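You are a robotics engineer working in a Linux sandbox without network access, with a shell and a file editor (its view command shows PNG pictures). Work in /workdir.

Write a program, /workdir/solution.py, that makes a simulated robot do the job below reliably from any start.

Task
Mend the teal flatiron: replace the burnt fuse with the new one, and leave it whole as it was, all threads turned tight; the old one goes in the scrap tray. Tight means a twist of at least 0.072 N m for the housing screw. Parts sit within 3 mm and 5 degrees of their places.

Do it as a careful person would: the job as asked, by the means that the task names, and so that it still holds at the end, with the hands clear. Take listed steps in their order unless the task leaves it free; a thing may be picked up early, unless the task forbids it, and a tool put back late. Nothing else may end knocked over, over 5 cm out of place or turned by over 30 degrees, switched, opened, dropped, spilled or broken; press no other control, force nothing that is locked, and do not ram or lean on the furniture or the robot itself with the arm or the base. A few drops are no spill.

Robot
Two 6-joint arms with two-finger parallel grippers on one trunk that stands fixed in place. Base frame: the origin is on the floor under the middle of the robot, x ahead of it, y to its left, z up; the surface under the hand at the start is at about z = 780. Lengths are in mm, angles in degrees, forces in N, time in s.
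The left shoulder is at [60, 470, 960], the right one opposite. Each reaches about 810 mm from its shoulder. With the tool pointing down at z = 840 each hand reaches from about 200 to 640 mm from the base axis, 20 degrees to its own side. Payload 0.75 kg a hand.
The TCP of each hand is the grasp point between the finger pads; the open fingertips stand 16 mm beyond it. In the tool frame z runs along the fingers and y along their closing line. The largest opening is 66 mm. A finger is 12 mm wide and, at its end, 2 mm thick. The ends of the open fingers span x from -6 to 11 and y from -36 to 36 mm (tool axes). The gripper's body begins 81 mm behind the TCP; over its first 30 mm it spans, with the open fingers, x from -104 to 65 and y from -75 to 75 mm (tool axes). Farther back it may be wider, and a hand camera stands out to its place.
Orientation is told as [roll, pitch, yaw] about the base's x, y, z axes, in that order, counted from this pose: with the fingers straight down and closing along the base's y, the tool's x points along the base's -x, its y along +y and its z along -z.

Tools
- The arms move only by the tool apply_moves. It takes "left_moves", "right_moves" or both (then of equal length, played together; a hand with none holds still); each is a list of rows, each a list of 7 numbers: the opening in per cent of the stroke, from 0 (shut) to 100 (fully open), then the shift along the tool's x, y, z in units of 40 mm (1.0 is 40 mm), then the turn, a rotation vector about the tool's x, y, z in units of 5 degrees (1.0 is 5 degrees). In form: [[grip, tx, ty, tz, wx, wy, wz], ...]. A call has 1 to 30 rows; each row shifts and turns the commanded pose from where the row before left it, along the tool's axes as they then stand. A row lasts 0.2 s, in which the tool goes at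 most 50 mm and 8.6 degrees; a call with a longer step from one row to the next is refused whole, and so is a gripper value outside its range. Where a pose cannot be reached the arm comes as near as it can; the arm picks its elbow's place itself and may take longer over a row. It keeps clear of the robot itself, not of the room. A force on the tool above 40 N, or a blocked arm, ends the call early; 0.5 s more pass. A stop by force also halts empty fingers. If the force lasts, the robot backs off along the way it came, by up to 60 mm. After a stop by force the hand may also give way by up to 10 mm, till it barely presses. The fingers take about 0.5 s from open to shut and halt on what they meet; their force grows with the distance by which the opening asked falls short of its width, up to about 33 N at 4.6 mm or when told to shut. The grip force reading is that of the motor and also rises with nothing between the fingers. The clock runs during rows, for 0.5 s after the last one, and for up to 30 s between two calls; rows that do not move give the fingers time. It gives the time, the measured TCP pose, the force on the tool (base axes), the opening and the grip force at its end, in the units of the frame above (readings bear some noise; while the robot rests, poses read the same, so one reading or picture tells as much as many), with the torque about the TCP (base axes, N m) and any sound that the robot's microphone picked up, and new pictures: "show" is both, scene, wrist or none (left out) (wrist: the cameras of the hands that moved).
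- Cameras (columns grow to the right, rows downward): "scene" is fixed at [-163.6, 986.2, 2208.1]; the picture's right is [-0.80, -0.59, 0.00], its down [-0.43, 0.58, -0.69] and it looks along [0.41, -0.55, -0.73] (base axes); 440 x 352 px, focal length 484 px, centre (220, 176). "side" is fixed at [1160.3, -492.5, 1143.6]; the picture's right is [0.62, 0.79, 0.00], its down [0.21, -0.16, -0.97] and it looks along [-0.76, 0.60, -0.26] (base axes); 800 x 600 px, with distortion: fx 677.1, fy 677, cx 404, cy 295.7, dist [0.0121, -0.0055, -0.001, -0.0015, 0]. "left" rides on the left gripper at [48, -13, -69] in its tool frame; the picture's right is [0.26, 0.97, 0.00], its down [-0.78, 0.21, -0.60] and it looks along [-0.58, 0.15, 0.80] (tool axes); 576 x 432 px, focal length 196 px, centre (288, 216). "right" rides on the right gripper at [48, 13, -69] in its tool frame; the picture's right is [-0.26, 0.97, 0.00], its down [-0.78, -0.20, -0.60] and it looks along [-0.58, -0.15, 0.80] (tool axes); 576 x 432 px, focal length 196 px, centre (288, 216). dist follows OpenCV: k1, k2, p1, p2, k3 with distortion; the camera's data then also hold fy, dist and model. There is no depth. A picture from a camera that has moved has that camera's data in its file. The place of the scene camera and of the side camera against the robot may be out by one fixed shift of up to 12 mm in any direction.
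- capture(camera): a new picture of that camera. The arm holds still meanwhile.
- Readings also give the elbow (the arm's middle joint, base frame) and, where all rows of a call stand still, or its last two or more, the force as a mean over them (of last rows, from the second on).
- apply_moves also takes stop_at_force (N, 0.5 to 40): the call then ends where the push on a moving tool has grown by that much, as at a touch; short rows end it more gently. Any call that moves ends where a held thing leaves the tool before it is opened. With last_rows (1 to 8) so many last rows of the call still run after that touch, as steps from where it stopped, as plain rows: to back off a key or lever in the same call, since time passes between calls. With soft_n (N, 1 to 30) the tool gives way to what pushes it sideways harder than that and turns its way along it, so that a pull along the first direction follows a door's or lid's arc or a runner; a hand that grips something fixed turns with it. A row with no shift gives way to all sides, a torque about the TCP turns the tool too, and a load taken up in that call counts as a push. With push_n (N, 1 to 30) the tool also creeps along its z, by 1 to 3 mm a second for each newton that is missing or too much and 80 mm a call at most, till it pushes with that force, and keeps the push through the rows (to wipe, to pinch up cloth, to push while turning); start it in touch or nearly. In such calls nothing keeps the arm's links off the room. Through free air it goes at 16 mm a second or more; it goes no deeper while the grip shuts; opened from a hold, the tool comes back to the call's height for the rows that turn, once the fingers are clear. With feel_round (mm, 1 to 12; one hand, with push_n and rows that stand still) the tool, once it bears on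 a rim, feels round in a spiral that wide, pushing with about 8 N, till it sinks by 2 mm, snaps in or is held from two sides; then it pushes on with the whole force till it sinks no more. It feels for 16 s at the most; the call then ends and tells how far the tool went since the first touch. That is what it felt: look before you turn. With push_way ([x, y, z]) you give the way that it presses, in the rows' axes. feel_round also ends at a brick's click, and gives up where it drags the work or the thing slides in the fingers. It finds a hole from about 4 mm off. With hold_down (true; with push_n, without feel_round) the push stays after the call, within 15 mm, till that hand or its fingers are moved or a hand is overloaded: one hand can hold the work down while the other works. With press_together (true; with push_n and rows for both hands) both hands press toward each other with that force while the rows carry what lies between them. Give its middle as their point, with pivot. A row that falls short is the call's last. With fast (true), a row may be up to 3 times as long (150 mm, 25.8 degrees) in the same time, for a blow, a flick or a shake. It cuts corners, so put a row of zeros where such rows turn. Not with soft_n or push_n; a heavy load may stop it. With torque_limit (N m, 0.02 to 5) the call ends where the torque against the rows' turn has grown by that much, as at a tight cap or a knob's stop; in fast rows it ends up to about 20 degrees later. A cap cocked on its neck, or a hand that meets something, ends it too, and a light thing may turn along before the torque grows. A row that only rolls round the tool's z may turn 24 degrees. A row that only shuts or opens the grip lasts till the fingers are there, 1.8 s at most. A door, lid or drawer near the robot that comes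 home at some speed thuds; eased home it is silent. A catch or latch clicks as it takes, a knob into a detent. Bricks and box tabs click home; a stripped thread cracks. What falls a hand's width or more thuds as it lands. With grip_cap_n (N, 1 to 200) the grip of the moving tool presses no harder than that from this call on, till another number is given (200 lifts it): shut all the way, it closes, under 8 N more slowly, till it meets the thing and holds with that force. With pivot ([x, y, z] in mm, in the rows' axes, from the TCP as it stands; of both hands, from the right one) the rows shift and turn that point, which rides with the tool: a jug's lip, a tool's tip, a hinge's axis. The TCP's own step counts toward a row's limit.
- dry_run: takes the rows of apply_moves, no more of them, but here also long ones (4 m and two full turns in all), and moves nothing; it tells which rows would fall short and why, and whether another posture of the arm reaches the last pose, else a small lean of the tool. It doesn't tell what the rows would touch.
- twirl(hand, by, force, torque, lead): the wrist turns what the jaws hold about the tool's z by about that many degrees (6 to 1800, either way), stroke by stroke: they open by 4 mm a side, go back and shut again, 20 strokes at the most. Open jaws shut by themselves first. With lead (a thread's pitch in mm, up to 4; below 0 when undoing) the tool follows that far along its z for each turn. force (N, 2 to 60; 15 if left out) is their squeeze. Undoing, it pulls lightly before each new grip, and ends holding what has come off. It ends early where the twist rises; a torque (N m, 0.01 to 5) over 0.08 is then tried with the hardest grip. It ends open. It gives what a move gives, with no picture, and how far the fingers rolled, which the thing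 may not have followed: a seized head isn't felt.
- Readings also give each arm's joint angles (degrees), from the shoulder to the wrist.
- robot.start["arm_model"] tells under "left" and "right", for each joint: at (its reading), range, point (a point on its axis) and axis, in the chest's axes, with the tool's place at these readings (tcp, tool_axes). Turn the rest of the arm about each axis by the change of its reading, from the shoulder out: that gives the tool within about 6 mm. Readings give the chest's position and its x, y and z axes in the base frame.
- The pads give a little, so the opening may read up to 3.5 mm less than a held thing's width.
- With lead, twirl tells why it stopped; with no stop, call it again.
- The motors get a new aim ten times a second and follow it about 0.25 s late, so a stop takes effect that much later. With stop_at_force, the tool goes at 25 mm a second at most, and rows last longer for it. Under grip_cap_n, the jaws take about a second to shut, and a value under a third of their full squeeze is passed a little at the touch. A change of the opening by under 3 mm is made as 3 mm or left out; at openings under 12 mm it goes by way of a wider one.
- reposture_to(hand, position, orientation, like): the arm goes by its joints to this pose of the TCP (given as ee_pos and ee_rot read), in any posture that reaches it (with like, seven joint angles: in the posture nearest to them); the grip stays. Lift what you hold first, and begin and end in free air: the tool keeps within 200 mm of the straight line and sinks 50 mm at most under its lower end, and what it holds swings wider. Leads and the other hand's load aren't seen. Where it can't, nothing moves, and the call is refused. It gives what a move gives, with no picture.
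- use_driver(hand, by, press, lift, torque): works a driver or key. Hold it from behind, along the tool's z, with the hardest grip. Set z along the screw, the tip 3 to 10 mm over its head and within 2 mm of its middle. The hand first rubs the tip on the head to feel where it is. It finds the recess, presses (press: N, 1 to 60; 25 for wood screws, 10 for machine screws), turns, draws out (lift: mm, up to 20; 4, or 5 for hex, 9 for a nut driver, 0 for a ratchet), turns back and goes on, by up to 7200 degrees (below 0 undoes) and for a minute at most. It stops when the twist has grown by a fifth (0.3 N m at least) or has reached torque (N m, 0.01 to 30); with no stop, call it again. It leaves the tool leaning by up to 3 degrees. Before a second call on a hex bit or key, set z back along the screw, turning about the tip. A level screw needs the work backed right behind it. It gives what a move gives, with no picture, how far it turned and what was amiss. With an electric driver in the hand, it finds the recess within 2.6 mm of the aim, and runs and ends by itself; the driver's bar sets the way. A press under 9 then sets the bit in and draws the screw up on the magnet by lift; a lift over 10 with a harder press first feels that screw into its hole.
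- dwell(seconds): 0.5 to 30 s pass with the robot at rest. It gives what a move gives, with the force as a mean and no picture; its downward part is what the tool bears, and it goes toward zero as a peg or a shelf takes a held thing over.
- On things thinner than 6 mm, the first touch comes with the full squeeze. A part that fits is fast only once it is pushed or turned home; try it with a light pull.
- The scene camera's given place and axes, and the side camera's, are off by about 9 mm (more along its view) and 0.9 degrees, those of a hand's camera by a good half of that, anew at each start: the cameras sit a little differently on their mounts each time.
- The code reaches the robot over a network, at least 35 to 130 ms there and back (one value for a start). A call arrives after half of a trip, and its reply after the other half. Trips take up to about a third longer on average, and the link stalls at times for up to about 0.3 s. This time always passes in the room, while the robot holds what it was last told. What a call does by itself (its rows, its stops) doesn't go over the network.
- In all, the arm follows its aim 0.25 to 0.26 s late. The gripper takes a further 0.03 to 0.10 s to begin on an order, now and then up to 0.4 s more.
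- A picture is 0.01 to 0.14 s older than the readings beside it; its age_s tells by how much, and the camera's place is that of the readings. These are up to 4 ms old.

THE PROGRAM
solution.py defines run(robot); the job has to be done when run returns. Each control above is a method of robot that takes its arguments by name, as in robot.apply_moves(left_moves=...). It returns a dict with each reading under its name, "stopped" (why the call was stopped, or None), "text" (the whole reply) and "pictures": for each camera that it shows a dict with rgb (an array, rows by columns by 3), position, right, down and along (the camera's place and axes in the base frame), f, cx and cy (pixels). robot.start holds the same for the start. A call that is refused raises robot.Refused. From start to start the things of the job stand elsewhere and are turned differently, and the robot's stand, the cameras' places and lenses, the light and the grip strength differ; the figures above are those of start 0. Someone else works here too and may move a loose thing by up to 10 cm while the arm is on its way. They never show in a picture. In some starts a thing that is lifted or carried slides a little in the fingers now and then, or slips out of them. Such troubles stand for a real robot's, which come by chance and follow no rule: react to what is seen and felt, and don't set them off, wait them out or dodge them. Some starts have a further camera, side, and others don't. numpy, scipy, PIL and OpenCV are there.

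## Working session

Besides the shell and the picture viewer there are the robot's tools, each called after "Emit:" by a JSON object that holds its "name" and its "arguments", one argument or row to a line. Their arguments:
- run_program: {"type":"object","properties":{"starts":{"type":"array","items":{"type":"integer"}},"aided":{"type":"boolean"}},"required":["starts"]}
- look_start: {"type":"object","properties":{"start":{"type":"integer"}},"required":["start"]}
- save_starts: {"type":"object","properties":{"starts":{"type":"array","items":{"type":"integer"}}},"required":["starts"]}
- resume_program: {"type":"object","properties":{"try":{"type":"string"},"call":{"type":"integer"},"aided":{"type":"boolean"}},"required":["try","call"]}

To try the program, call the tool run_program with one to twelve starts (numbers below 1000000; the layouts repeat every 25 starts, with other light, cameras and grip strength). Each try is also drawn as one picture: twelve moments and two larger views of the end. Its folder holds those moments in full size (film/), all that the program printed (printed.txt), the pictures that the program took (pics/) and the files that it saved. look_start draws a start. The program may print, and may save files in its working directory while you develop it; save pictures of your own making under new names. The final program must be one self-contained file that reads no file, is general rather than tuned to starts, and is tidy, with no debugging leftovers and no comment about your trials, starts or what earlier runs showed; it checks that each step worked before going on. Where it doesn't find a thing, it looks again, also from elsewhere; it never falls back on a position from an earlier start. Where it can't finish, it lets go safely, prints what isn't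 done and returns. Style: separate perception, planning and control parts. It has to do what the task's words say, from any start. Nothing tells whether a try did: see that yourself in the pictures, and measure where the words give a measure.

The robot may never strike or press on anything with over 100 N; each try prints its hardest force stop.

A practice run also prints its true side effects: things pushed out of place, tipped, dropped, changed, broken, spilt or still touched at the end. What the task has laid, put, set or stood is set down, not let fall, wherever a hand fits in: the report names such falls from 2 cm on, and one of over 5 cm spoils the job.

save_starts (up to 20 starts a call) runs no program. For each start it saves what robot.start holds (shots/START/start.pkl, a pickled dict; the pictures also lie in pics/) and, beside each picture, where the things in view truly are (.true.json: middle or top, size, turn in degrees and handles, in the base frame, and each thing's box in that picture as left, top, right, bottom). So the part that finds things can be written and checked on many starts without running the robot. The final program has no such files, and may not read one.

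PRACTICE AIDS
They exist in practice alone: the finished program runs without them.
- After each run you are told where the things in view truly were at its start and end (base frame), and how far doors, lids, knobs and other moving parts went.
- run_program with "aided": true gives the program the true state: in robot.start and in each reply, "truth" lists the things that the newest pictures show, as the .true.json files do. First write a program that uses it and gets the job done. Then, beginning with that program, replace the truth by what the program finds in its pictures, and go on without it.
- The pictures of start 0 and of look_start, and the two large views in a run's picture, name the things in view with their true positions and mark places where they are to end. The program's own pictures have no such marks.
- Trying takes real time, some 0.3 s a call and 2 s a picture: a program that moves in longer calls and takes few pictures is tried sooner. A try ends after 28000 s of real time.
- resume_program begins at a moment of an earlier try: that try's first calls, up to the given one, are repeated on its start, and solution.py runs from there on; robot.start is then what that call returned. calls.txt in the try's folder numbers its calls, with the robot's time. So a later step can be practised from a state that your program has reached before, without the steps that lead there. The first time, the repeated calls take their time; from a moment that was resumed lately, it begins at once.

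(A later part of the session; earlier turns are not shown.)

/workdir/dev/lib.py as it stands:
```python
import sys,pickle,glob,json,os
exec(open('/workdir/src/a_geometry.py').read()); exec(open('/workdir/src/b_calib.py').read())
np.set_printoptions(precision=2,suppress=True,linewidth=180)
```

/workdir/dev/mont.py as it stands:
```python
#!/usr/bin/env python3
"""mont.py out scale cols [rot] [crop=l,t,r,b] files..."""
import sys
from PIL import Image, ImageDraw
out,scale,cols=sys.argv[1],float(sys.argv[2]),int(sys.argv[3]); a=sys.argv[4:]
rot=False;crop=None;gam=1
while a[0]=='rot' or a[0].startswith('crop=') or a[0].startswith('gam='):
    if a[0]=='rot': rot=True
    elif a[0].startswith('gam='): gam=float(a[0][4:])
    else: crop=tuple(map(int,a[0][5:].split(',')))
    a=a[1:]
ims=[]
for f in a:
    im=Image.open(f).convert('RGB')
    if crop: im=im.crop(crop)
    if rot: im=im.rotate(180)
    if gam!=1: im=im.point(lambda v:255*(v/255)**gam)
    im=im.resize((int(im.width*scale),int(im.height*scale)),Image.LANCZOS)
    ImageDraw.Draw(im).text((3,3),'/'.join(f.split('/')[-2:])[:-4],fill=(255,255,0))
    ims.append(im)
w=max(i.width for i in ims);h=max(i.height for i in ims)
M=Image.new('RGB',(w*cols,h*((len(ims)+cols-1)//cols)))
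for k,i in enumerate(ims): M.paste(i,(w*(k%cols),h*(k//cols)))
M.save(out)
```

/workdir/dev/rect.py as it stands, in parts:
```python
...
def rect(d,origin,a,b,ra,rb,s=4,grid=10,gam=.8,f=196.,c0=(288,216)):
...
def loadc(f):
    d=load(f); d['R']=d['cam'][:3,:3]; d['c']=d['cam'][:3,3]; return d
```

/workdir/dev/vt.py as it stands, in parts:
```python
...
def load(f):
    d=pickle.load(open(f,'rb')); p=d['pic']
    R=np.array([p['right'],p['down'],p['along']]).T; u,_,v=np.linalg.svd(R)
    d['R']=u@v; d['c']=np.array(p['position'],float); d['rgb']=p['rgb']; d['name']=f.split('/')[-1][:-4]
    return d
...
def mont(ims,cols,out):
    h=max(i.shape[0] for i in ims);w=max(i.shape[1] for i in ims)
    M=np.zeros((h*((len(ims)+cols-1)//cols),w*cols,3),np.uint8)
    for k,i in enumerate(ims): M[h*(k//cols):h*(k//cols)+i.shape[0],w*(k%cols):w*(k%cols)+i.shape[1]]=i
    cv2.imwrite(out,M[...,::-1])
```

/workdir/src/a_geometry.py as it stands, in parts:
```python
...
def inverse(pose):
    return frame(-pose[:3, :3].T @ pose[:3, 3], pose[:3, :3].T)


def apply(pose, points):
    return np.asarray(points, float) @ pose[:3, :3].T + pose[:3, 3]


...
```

View /workdir/v/m.png

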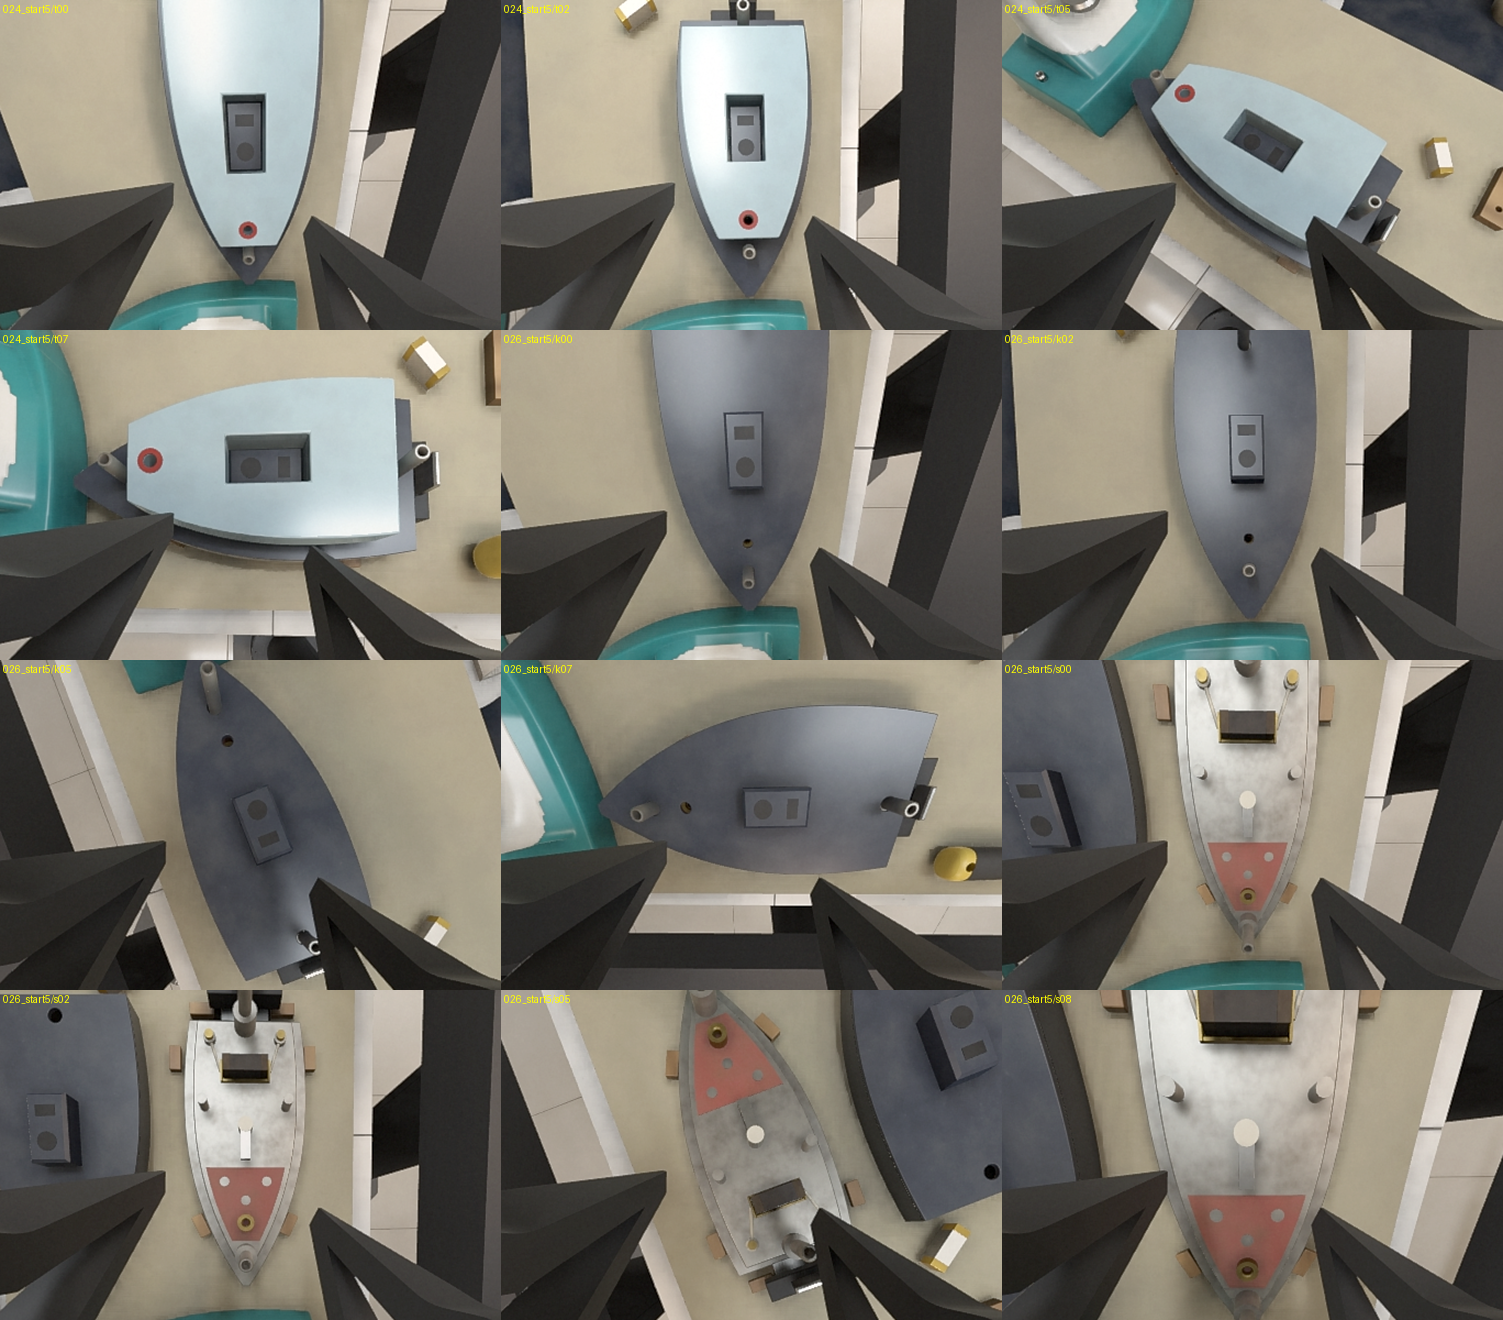

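```bash
cd /workdir && ls runs/027_start5/*.png | tr '\n' ' '; python3 dev/mont.py v/m2.png 0.9 3 gam=0.8 runs/033_start5/{k0,k1,t1,t3,h0,h1}.png
```

```text
runs/027_start5/c0.png runs/027_start5/c1.png runs/027_start5/c2.png runs/027_start5/c3.png runs/027_start5/c4.png runs/027_start5/c5.png runs/027_start5/c6.png runs/027_start5/f00.png runs/027_start5/f01.png runs/027_start5/f02.png runs/027_start5/f03.png runs/027_start5/film.png 
```

View /workdir/v/m2.png

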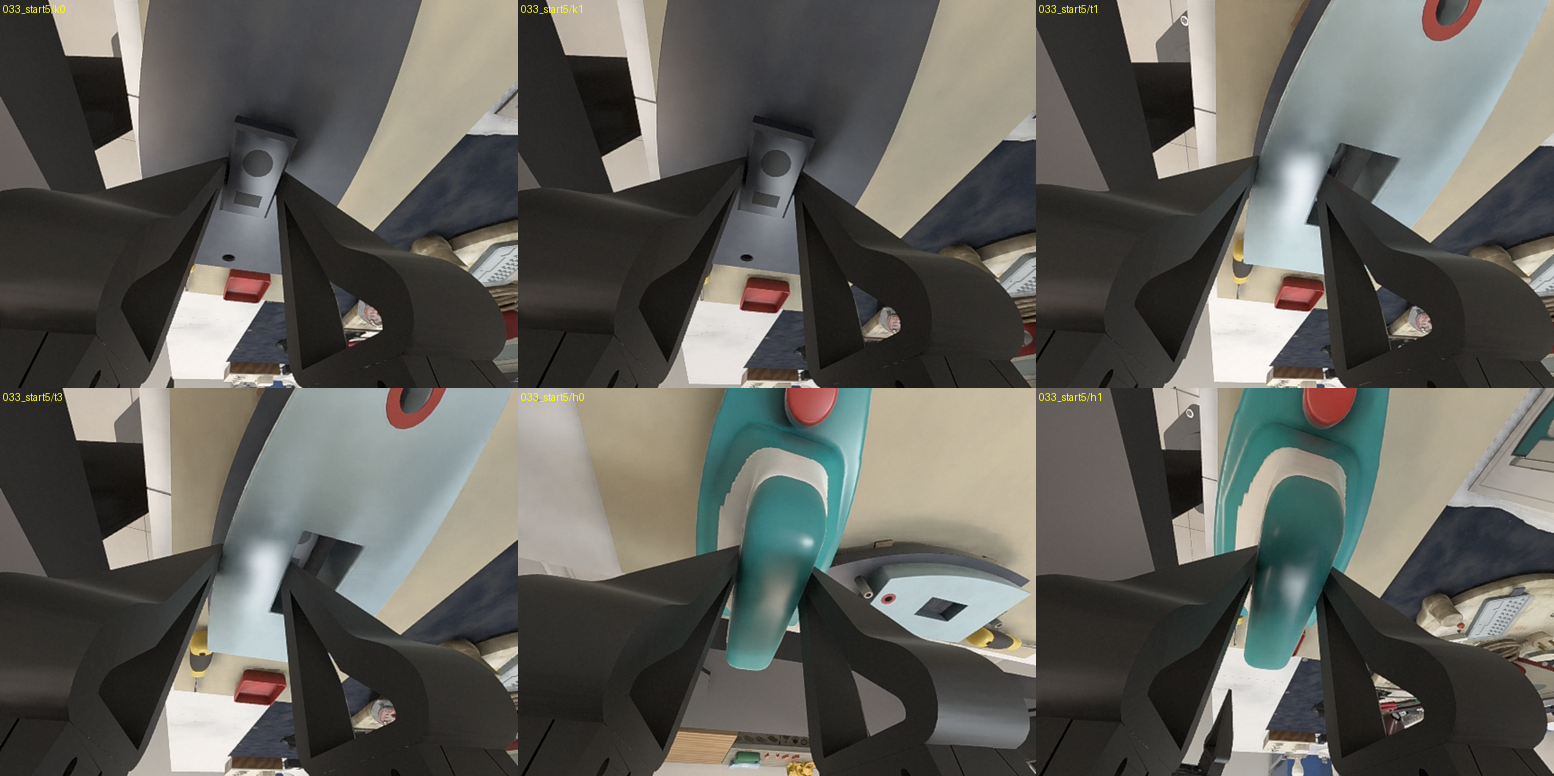

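```bash
cd /workdir && python3 - <<'E'
exec(open('dev/lib.py').read())
V=pickle.load(open('data/s5_whole.pkl','rb')); print(type(V),len(V),V[0].keys())
c0=np.array([355,133,850])
for i,d in enumerate(V):
    v=d['c']-c0; print(i,d['name'],d['side'],'az %.0f el %.0f d %.0f'%(np.degrees(np.arctan2(v[1],v[0])),np.degrees(np.arcsin(v[2]/np.linalg.norm(v))),np.linalg.norm(v)),d.get('gap'),end=' | ')
E
cat dev/fitcal.py | head -50
```

```text
import sys,pickle,types; sys.path.insert(0,'dev')
for f in('a_geometry','b_calib','d_control'): exec(open(f'/workdir/src/{f}.py').read())
from scipy.optimize import least_squares
np.set_printoptions(precision=2,suppress=True,linewidth=200)
D,X=pickle.load(open(sys.argv[1],'rb')); S=pickle.load(open(sys.argv[2],'rb')); CAL={}
for side in('left','right'):
    A=Arm(types.SimpleNamespace(start=S),side); data=[]
    for d in D:
        if np.linalg.norm(np.array(d['reading'][side+'_ee_pos'])-d['c0'])>100 or d['name']=='v44': continue
        A.take(d['reading']); data.append((A.q,frame(d['c'],d['R'])))
    C=A.calibration
    f=lambda x:np.array([offset(C.camera(q,x),T) for q,T in data])
    r=least_squares(lambda x:np.r_[(f(x)/([.3]*3+[.05]*3)).ravel(),x/C.SPREAD],C.values); print(side,f(r.x).std(0),r.x)
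    CAL[side]=(C.mount.tolist(),r.x.tolist())
open(sys.argv[3],'w').write('\nCAL=%r\nMODEL=%r\n'%(CAL,S['arm_model']))Traceback (most recent call last):
  File "<stdin>", line 2, in <module>
AttributeError: 'list' object has no attribute 'keys'
```

```bash
cd /workdir && python3 - <<'E'
exec(open('dev/lib.py').read())
V,X=pickle.load(open('data/s5_whole.pkl','rb')); print(len(V),V[0].keys())
c0=np.array([355,133,850])
for i,d in enumerate(V):
    v=d['c']-c0; print(i,'az%.0f el%.0f d%.0f'%(np.degrees(np.arctan2(v[1],v[0])),np.degrees(np.arcsin(v[2]/np.linalg.norm(v))),np.linalg.norm(v)),end=' | ')
E
```

```text
46 dict_keys(['stopped', 'text', 'taken', 'pic', 'reading', 'R', 'c', 'rgb', 'name', 'R0', 'c0', 'mask', 'u', 'nf', 'ne'])
0 az50 el70 d206 | 1 az30 el73 d227 | 2 az61 el51 d244 | 3 az65 el55 d262 | 4 az44 el73 d235 | 5 az-14 el73 d225 | 6 az76 el25 d343 | 7 az85 el50 d243 | 8 az152 el78 d236 | 9 az84 el51 d269 | 10 az144 el80 d187 | 11 az158 el79 d235 | 12 az87 el72 d225 | 13 az105 el49 d244 | 14 az123 el62 d233 | 15 az126 el38 d282 | 16 az-108 el85 d231 | 17 az129 el44 d234 | 18 az177 el61 d248 | 19 az-154 el49 d228 | 20 az-154 el58 d232 | 21 az-154 el75 d227 | 22 az168 el58 d212 | 23 az-161 el53 d245 | 24 az-159 el58 d217 | 25 az85 el66 d232 | 26 az172 el68 d205 | 27 az142 el69 d222 | 28 az-113 el74 d203 | 29 az-133 el68 d203 | 30 az-114 el71 d250 | 31 az-103 el68 d199 | 32 az-83 el65 d254 | 33 az-88 el53 d232 | 34 az-95 el46 d274 | 35 az-62 el61 d193 | 36 az-128 el59 d254 | 37 az-146 el31 d298 | 38 az-130 el29 d291 | 39 az-125 el38 d308 | 40 az-92 el35 d347 | 41 az-105 el35 d298 | 42 az-112 el38 d262 | 43 az-94 el38 d282 | 44 az-65 el32 d324 | 45 az-70 el44 d239 | 
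```

```bash
cd /workdir && python3 - <<'E'
exec(open('dev/lib.py').read())
sys.path.insert(0,'dev'); from rect import *
V,X=pickle.load(open('data/s5_whole.pkl','rb'))
ims=[]
# iron frame: u toward nose (+y), v = -x
for i,z in((8,822),(16,853.7),(11,915)):
    ims.append(rect(V[i],[355,133,z],[0,1,0],[-1,0,0],(-150,135),(-72,72),s=2.8,grid=20))
for i in(19,37,23):
    ims.append(rect(V[i],[355,133,792],[0,1,0],[0,0,1],(-150,135),(0,144),s=2.8,grid=20))
mont([ims[k] for k in(0,3,1,4,2,5)],2,'v/m.png')
E
```

```text
(no output)
```

View /workdir/v/m.png

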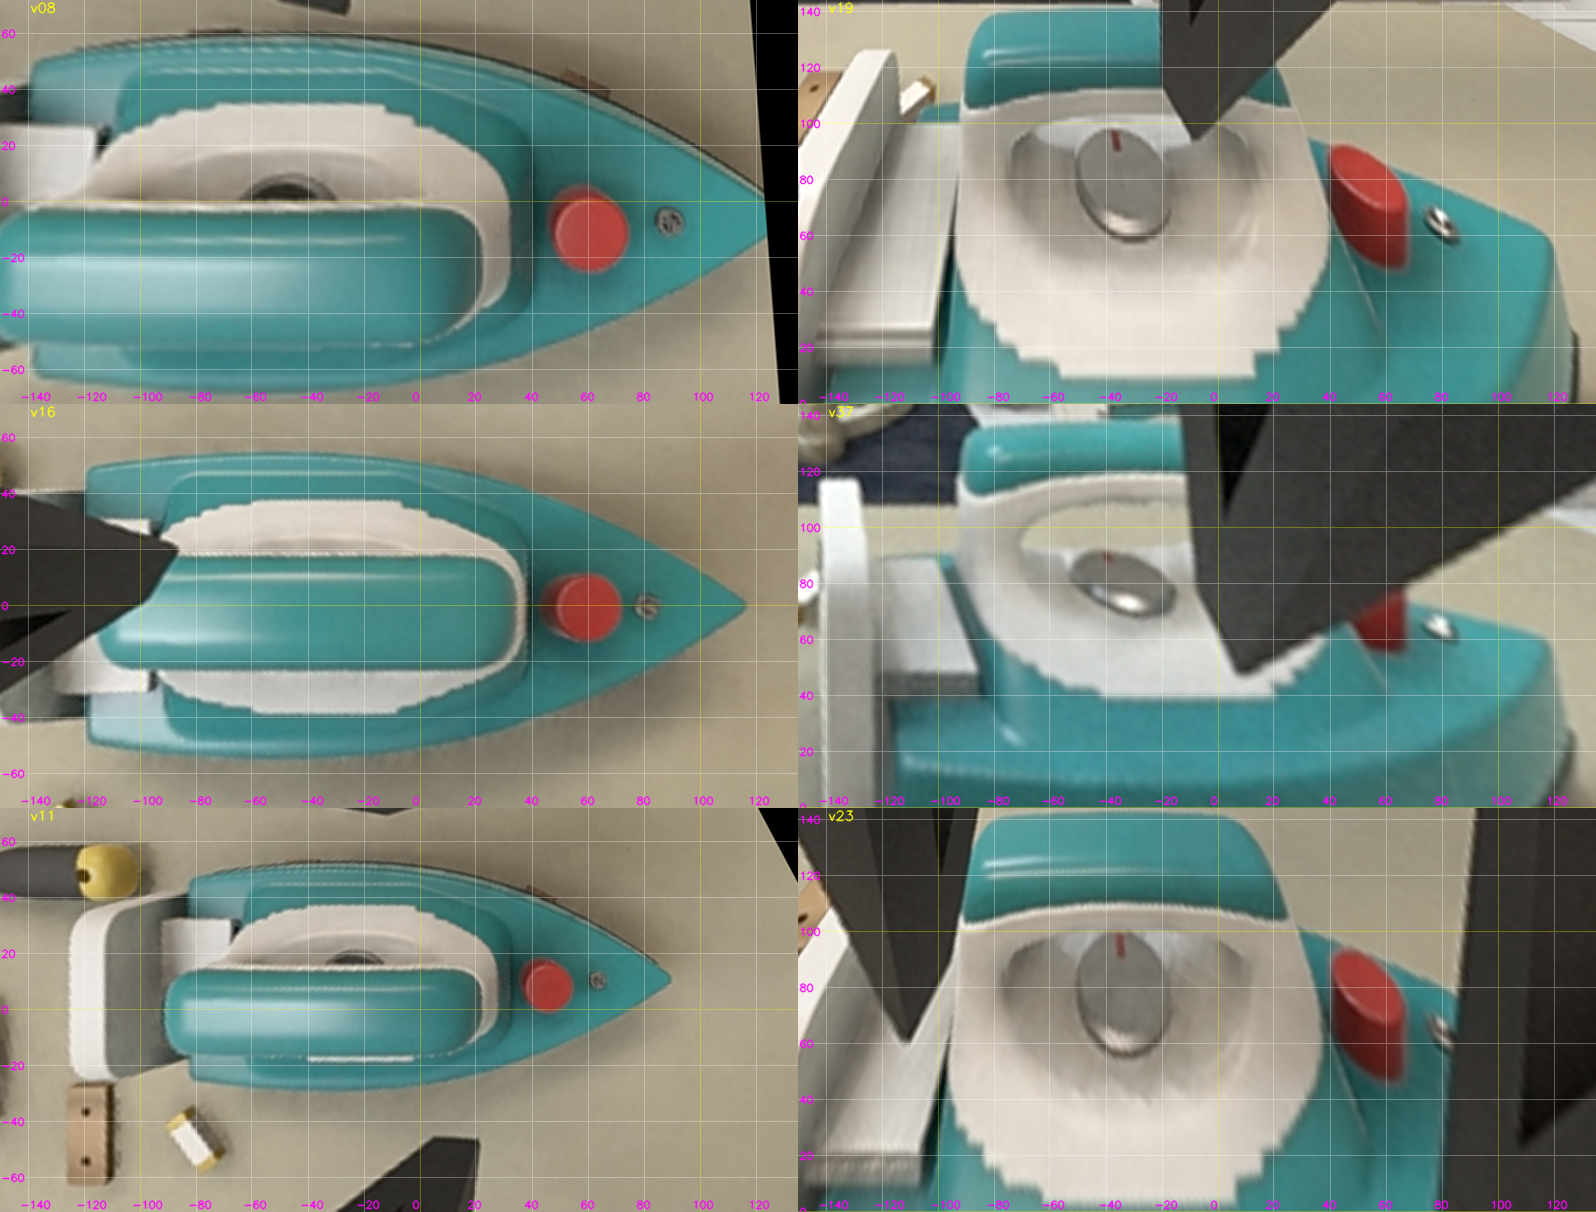

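```bash
cd /workdir
python3 - <<'E'
exec(open('dev/lib.py').read())
sys.path.insert(0,'dev'); from vt import mont
exec(open('dev/cal5.py').read())
ims=[]
for f in('runs/024_start5/t02.pkl','runs/035_start5/s0.pkl','runs/044_start5/d1.pkl','runs/051_start5/a0.pkl'):
    d=pickle.load(open(f,'rb')); im=(255*(d['pic']['rgb']/255.)**.55).astype(np.uint8); s=1.3; im=cv2.resize(im,None,fx=s,fy=s,interpolation=cv2.INTER_CUBIC)
    M=inverse(d['cam'])@d['tool']; g=d['gap']/2; print(f,d['gap'],inverse(M)[:3,3])
    for sg in(-1,1):
        for z,w0,w1,t in((16.6,-2.3,7.6,2),(0,-8,13,9),(-20,-15,20,17),(-45,-27,32,24)):
            X=apply(M,[[w0,sg*g,z],[w1,sg*g,z],[w1,sg*(g+t),z],[w0,sg*(g+t),z]]); u=(X[:,:2]/X[:,2:]*196+[288,216])*s
            cv2.polylines(im,[np.int32(u*8)],True,(255,255,0),1,cv2.LINE_AA,3)
    ims.append(im[150:])
mont(ims,2,'v/m.png')
E
```

```text
runs/024_start5/t02.pkl 59.4 [ 49.4  -9.8 -65.7]
runs/035_start5/s0.pkl 14.3 [ 49.4  -9.8 -65.7]
runs/044_start5/d1.pkl 66.1 [ 49.8  14.4 -70.7]
runs/051_start5/a0.pkl 14.0 [ 49.8  14.4 -70.7]
```

View /workdir/v/m.png

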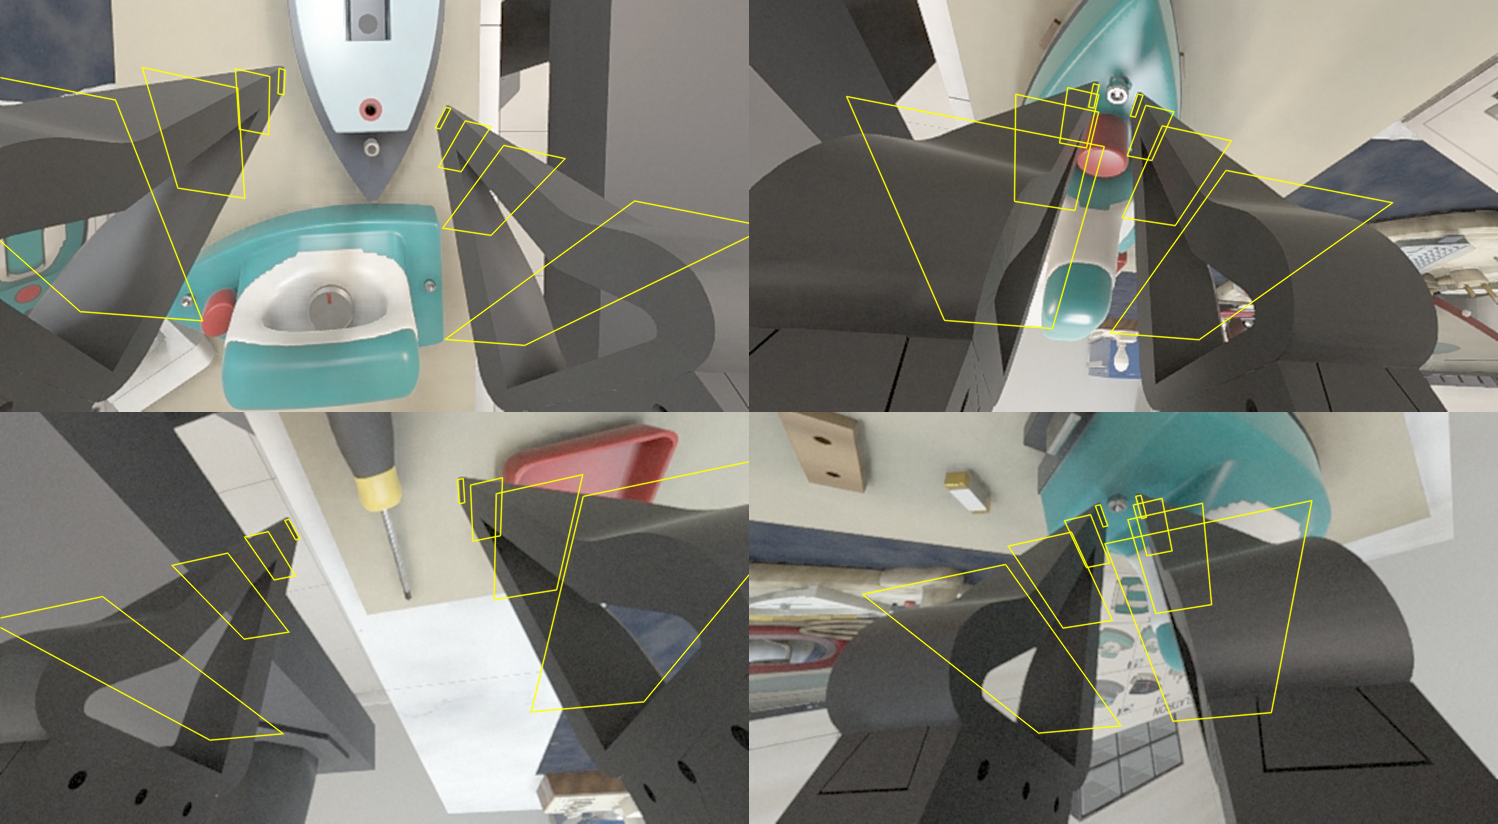

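```bash
cd /workdir && python3 - <<'E'
exec(open('dev/lib.py').read())
sys.path.insert(0,'dev'); from rect import *
ims=[]
def org(f):
    d=loadc(f); t=[x for x in d['truth'] if 'grey sole' in x['name']][0]; a=np.radians(t['yaw']); u=np.array([np.cos(a),np.sin(a),0]); v=np.array([-u[1],u[0],0])
    print(f,t['centre'],t['yaw']); return d,np.r_[t['centre'][:2],0]+15*u,u,v
for f,z in(('runs/024_start5/t02.pkl',848),('runs/026_start5/k07.pkl',821),('runs/026_start5/s02.pkl',805)):
    d,o,u,v=org(f); ims.append(rect(d,o+[0,0,z],u,v,(-150,130),(-66,66),s=4.2,grid=10))
mont(ims,1,'v/m.png')
E
```

```text
runs/024_start5/t02.pkl [354.0, 124.0, 822.0] 91.0
runs/026_start5/k07.pkl [354.0, 124.0, 822.0] 91.0
runs/026_start5/s02.pkl [353.0, 126.0, 822.0] 89.0
```

View /workdir/v/m.png

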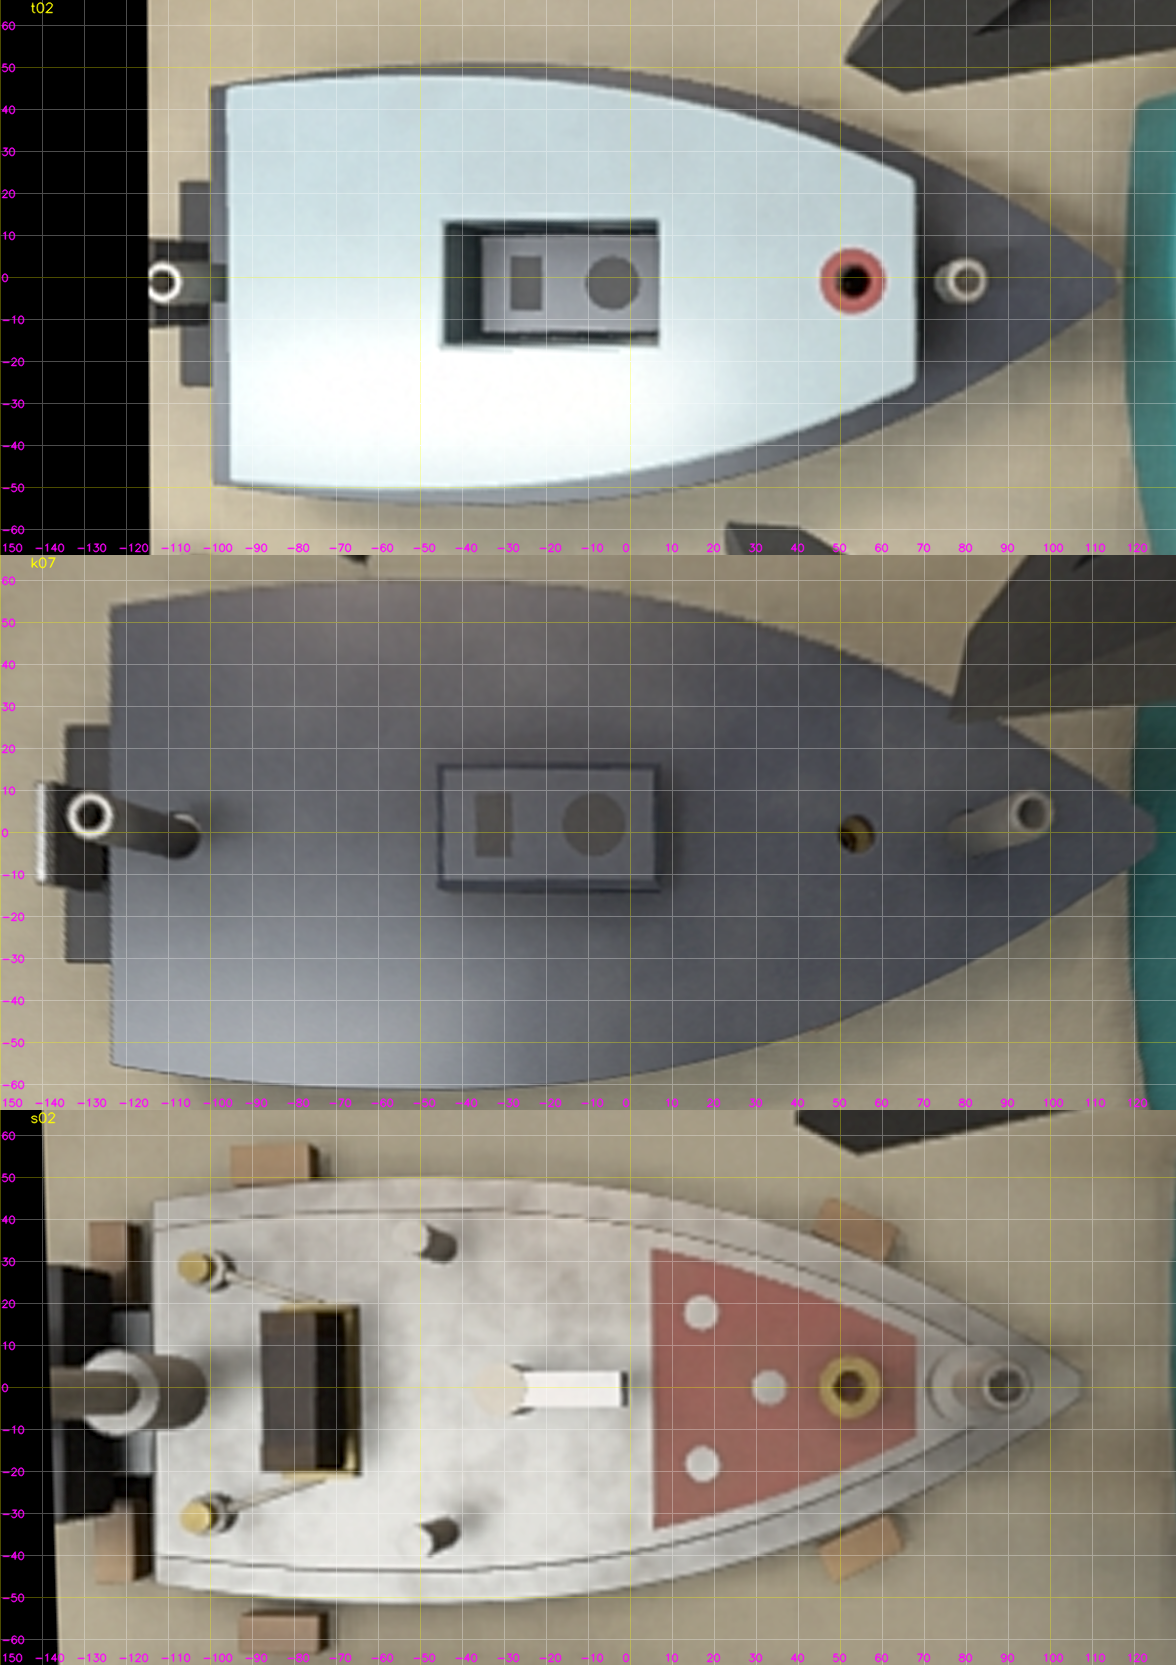

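```bash
cd /workdir && python3 - <<'E'
exec(open('dev/lib.py').read())
sys.path.insert(0,'dev'); from rect import *
V,X=pickle.load(open('data/s5_whole.pkl','rb')); ims=[]
for i in(40,43): ims.append(rect(V[i],[355,133-140.5,792],[1,0,0],[0,0,1],(-62,62),(0,120),s=3.2,grid=10))
ims.append(rect(V[32],[355,133,792+75],[0,1,0],[-1,0,0],(-170,-46),(-60,60),s=3.2,grid=10))
ims.append(rect(V[38],[355-27,133,792],[0,1,0],[0,0,1],(-170,-46),(0,120),s=3.2,grid=10))
d=loadc('runs/044_start5/d0.pkl'); ims.append(rect(d,[415,-190,816],[0,1,0],[-1,0,0],(-62,62),(-60,60),s=3.2,grid=10))
d=loadc('runs/024_start5/t07.pkl'); a=np.radians(-53); u=np.array([np.cos(a),np.sin(a),0]); ims.append(rect(d,[461,-13,807],u,[-u[1],u[0],0],(-31,31),(-30,30),s=6.4,grid=10))
for f in('f01','c3'):
    d=loadc('runs/027_start5/%s.pkl'%f); t=[x for x in d['truth'] if 'grey sole' in x['name']][0]; ims.append(rect(d,[t['centre'][0],t['centre'][1]-57,807],[0,1,0],[-1,0,0],(-31,31),(-30,30),s=6.4,grid=10))
mont(ims,4,'v/m.png')
E
```

```text
(no output)
```

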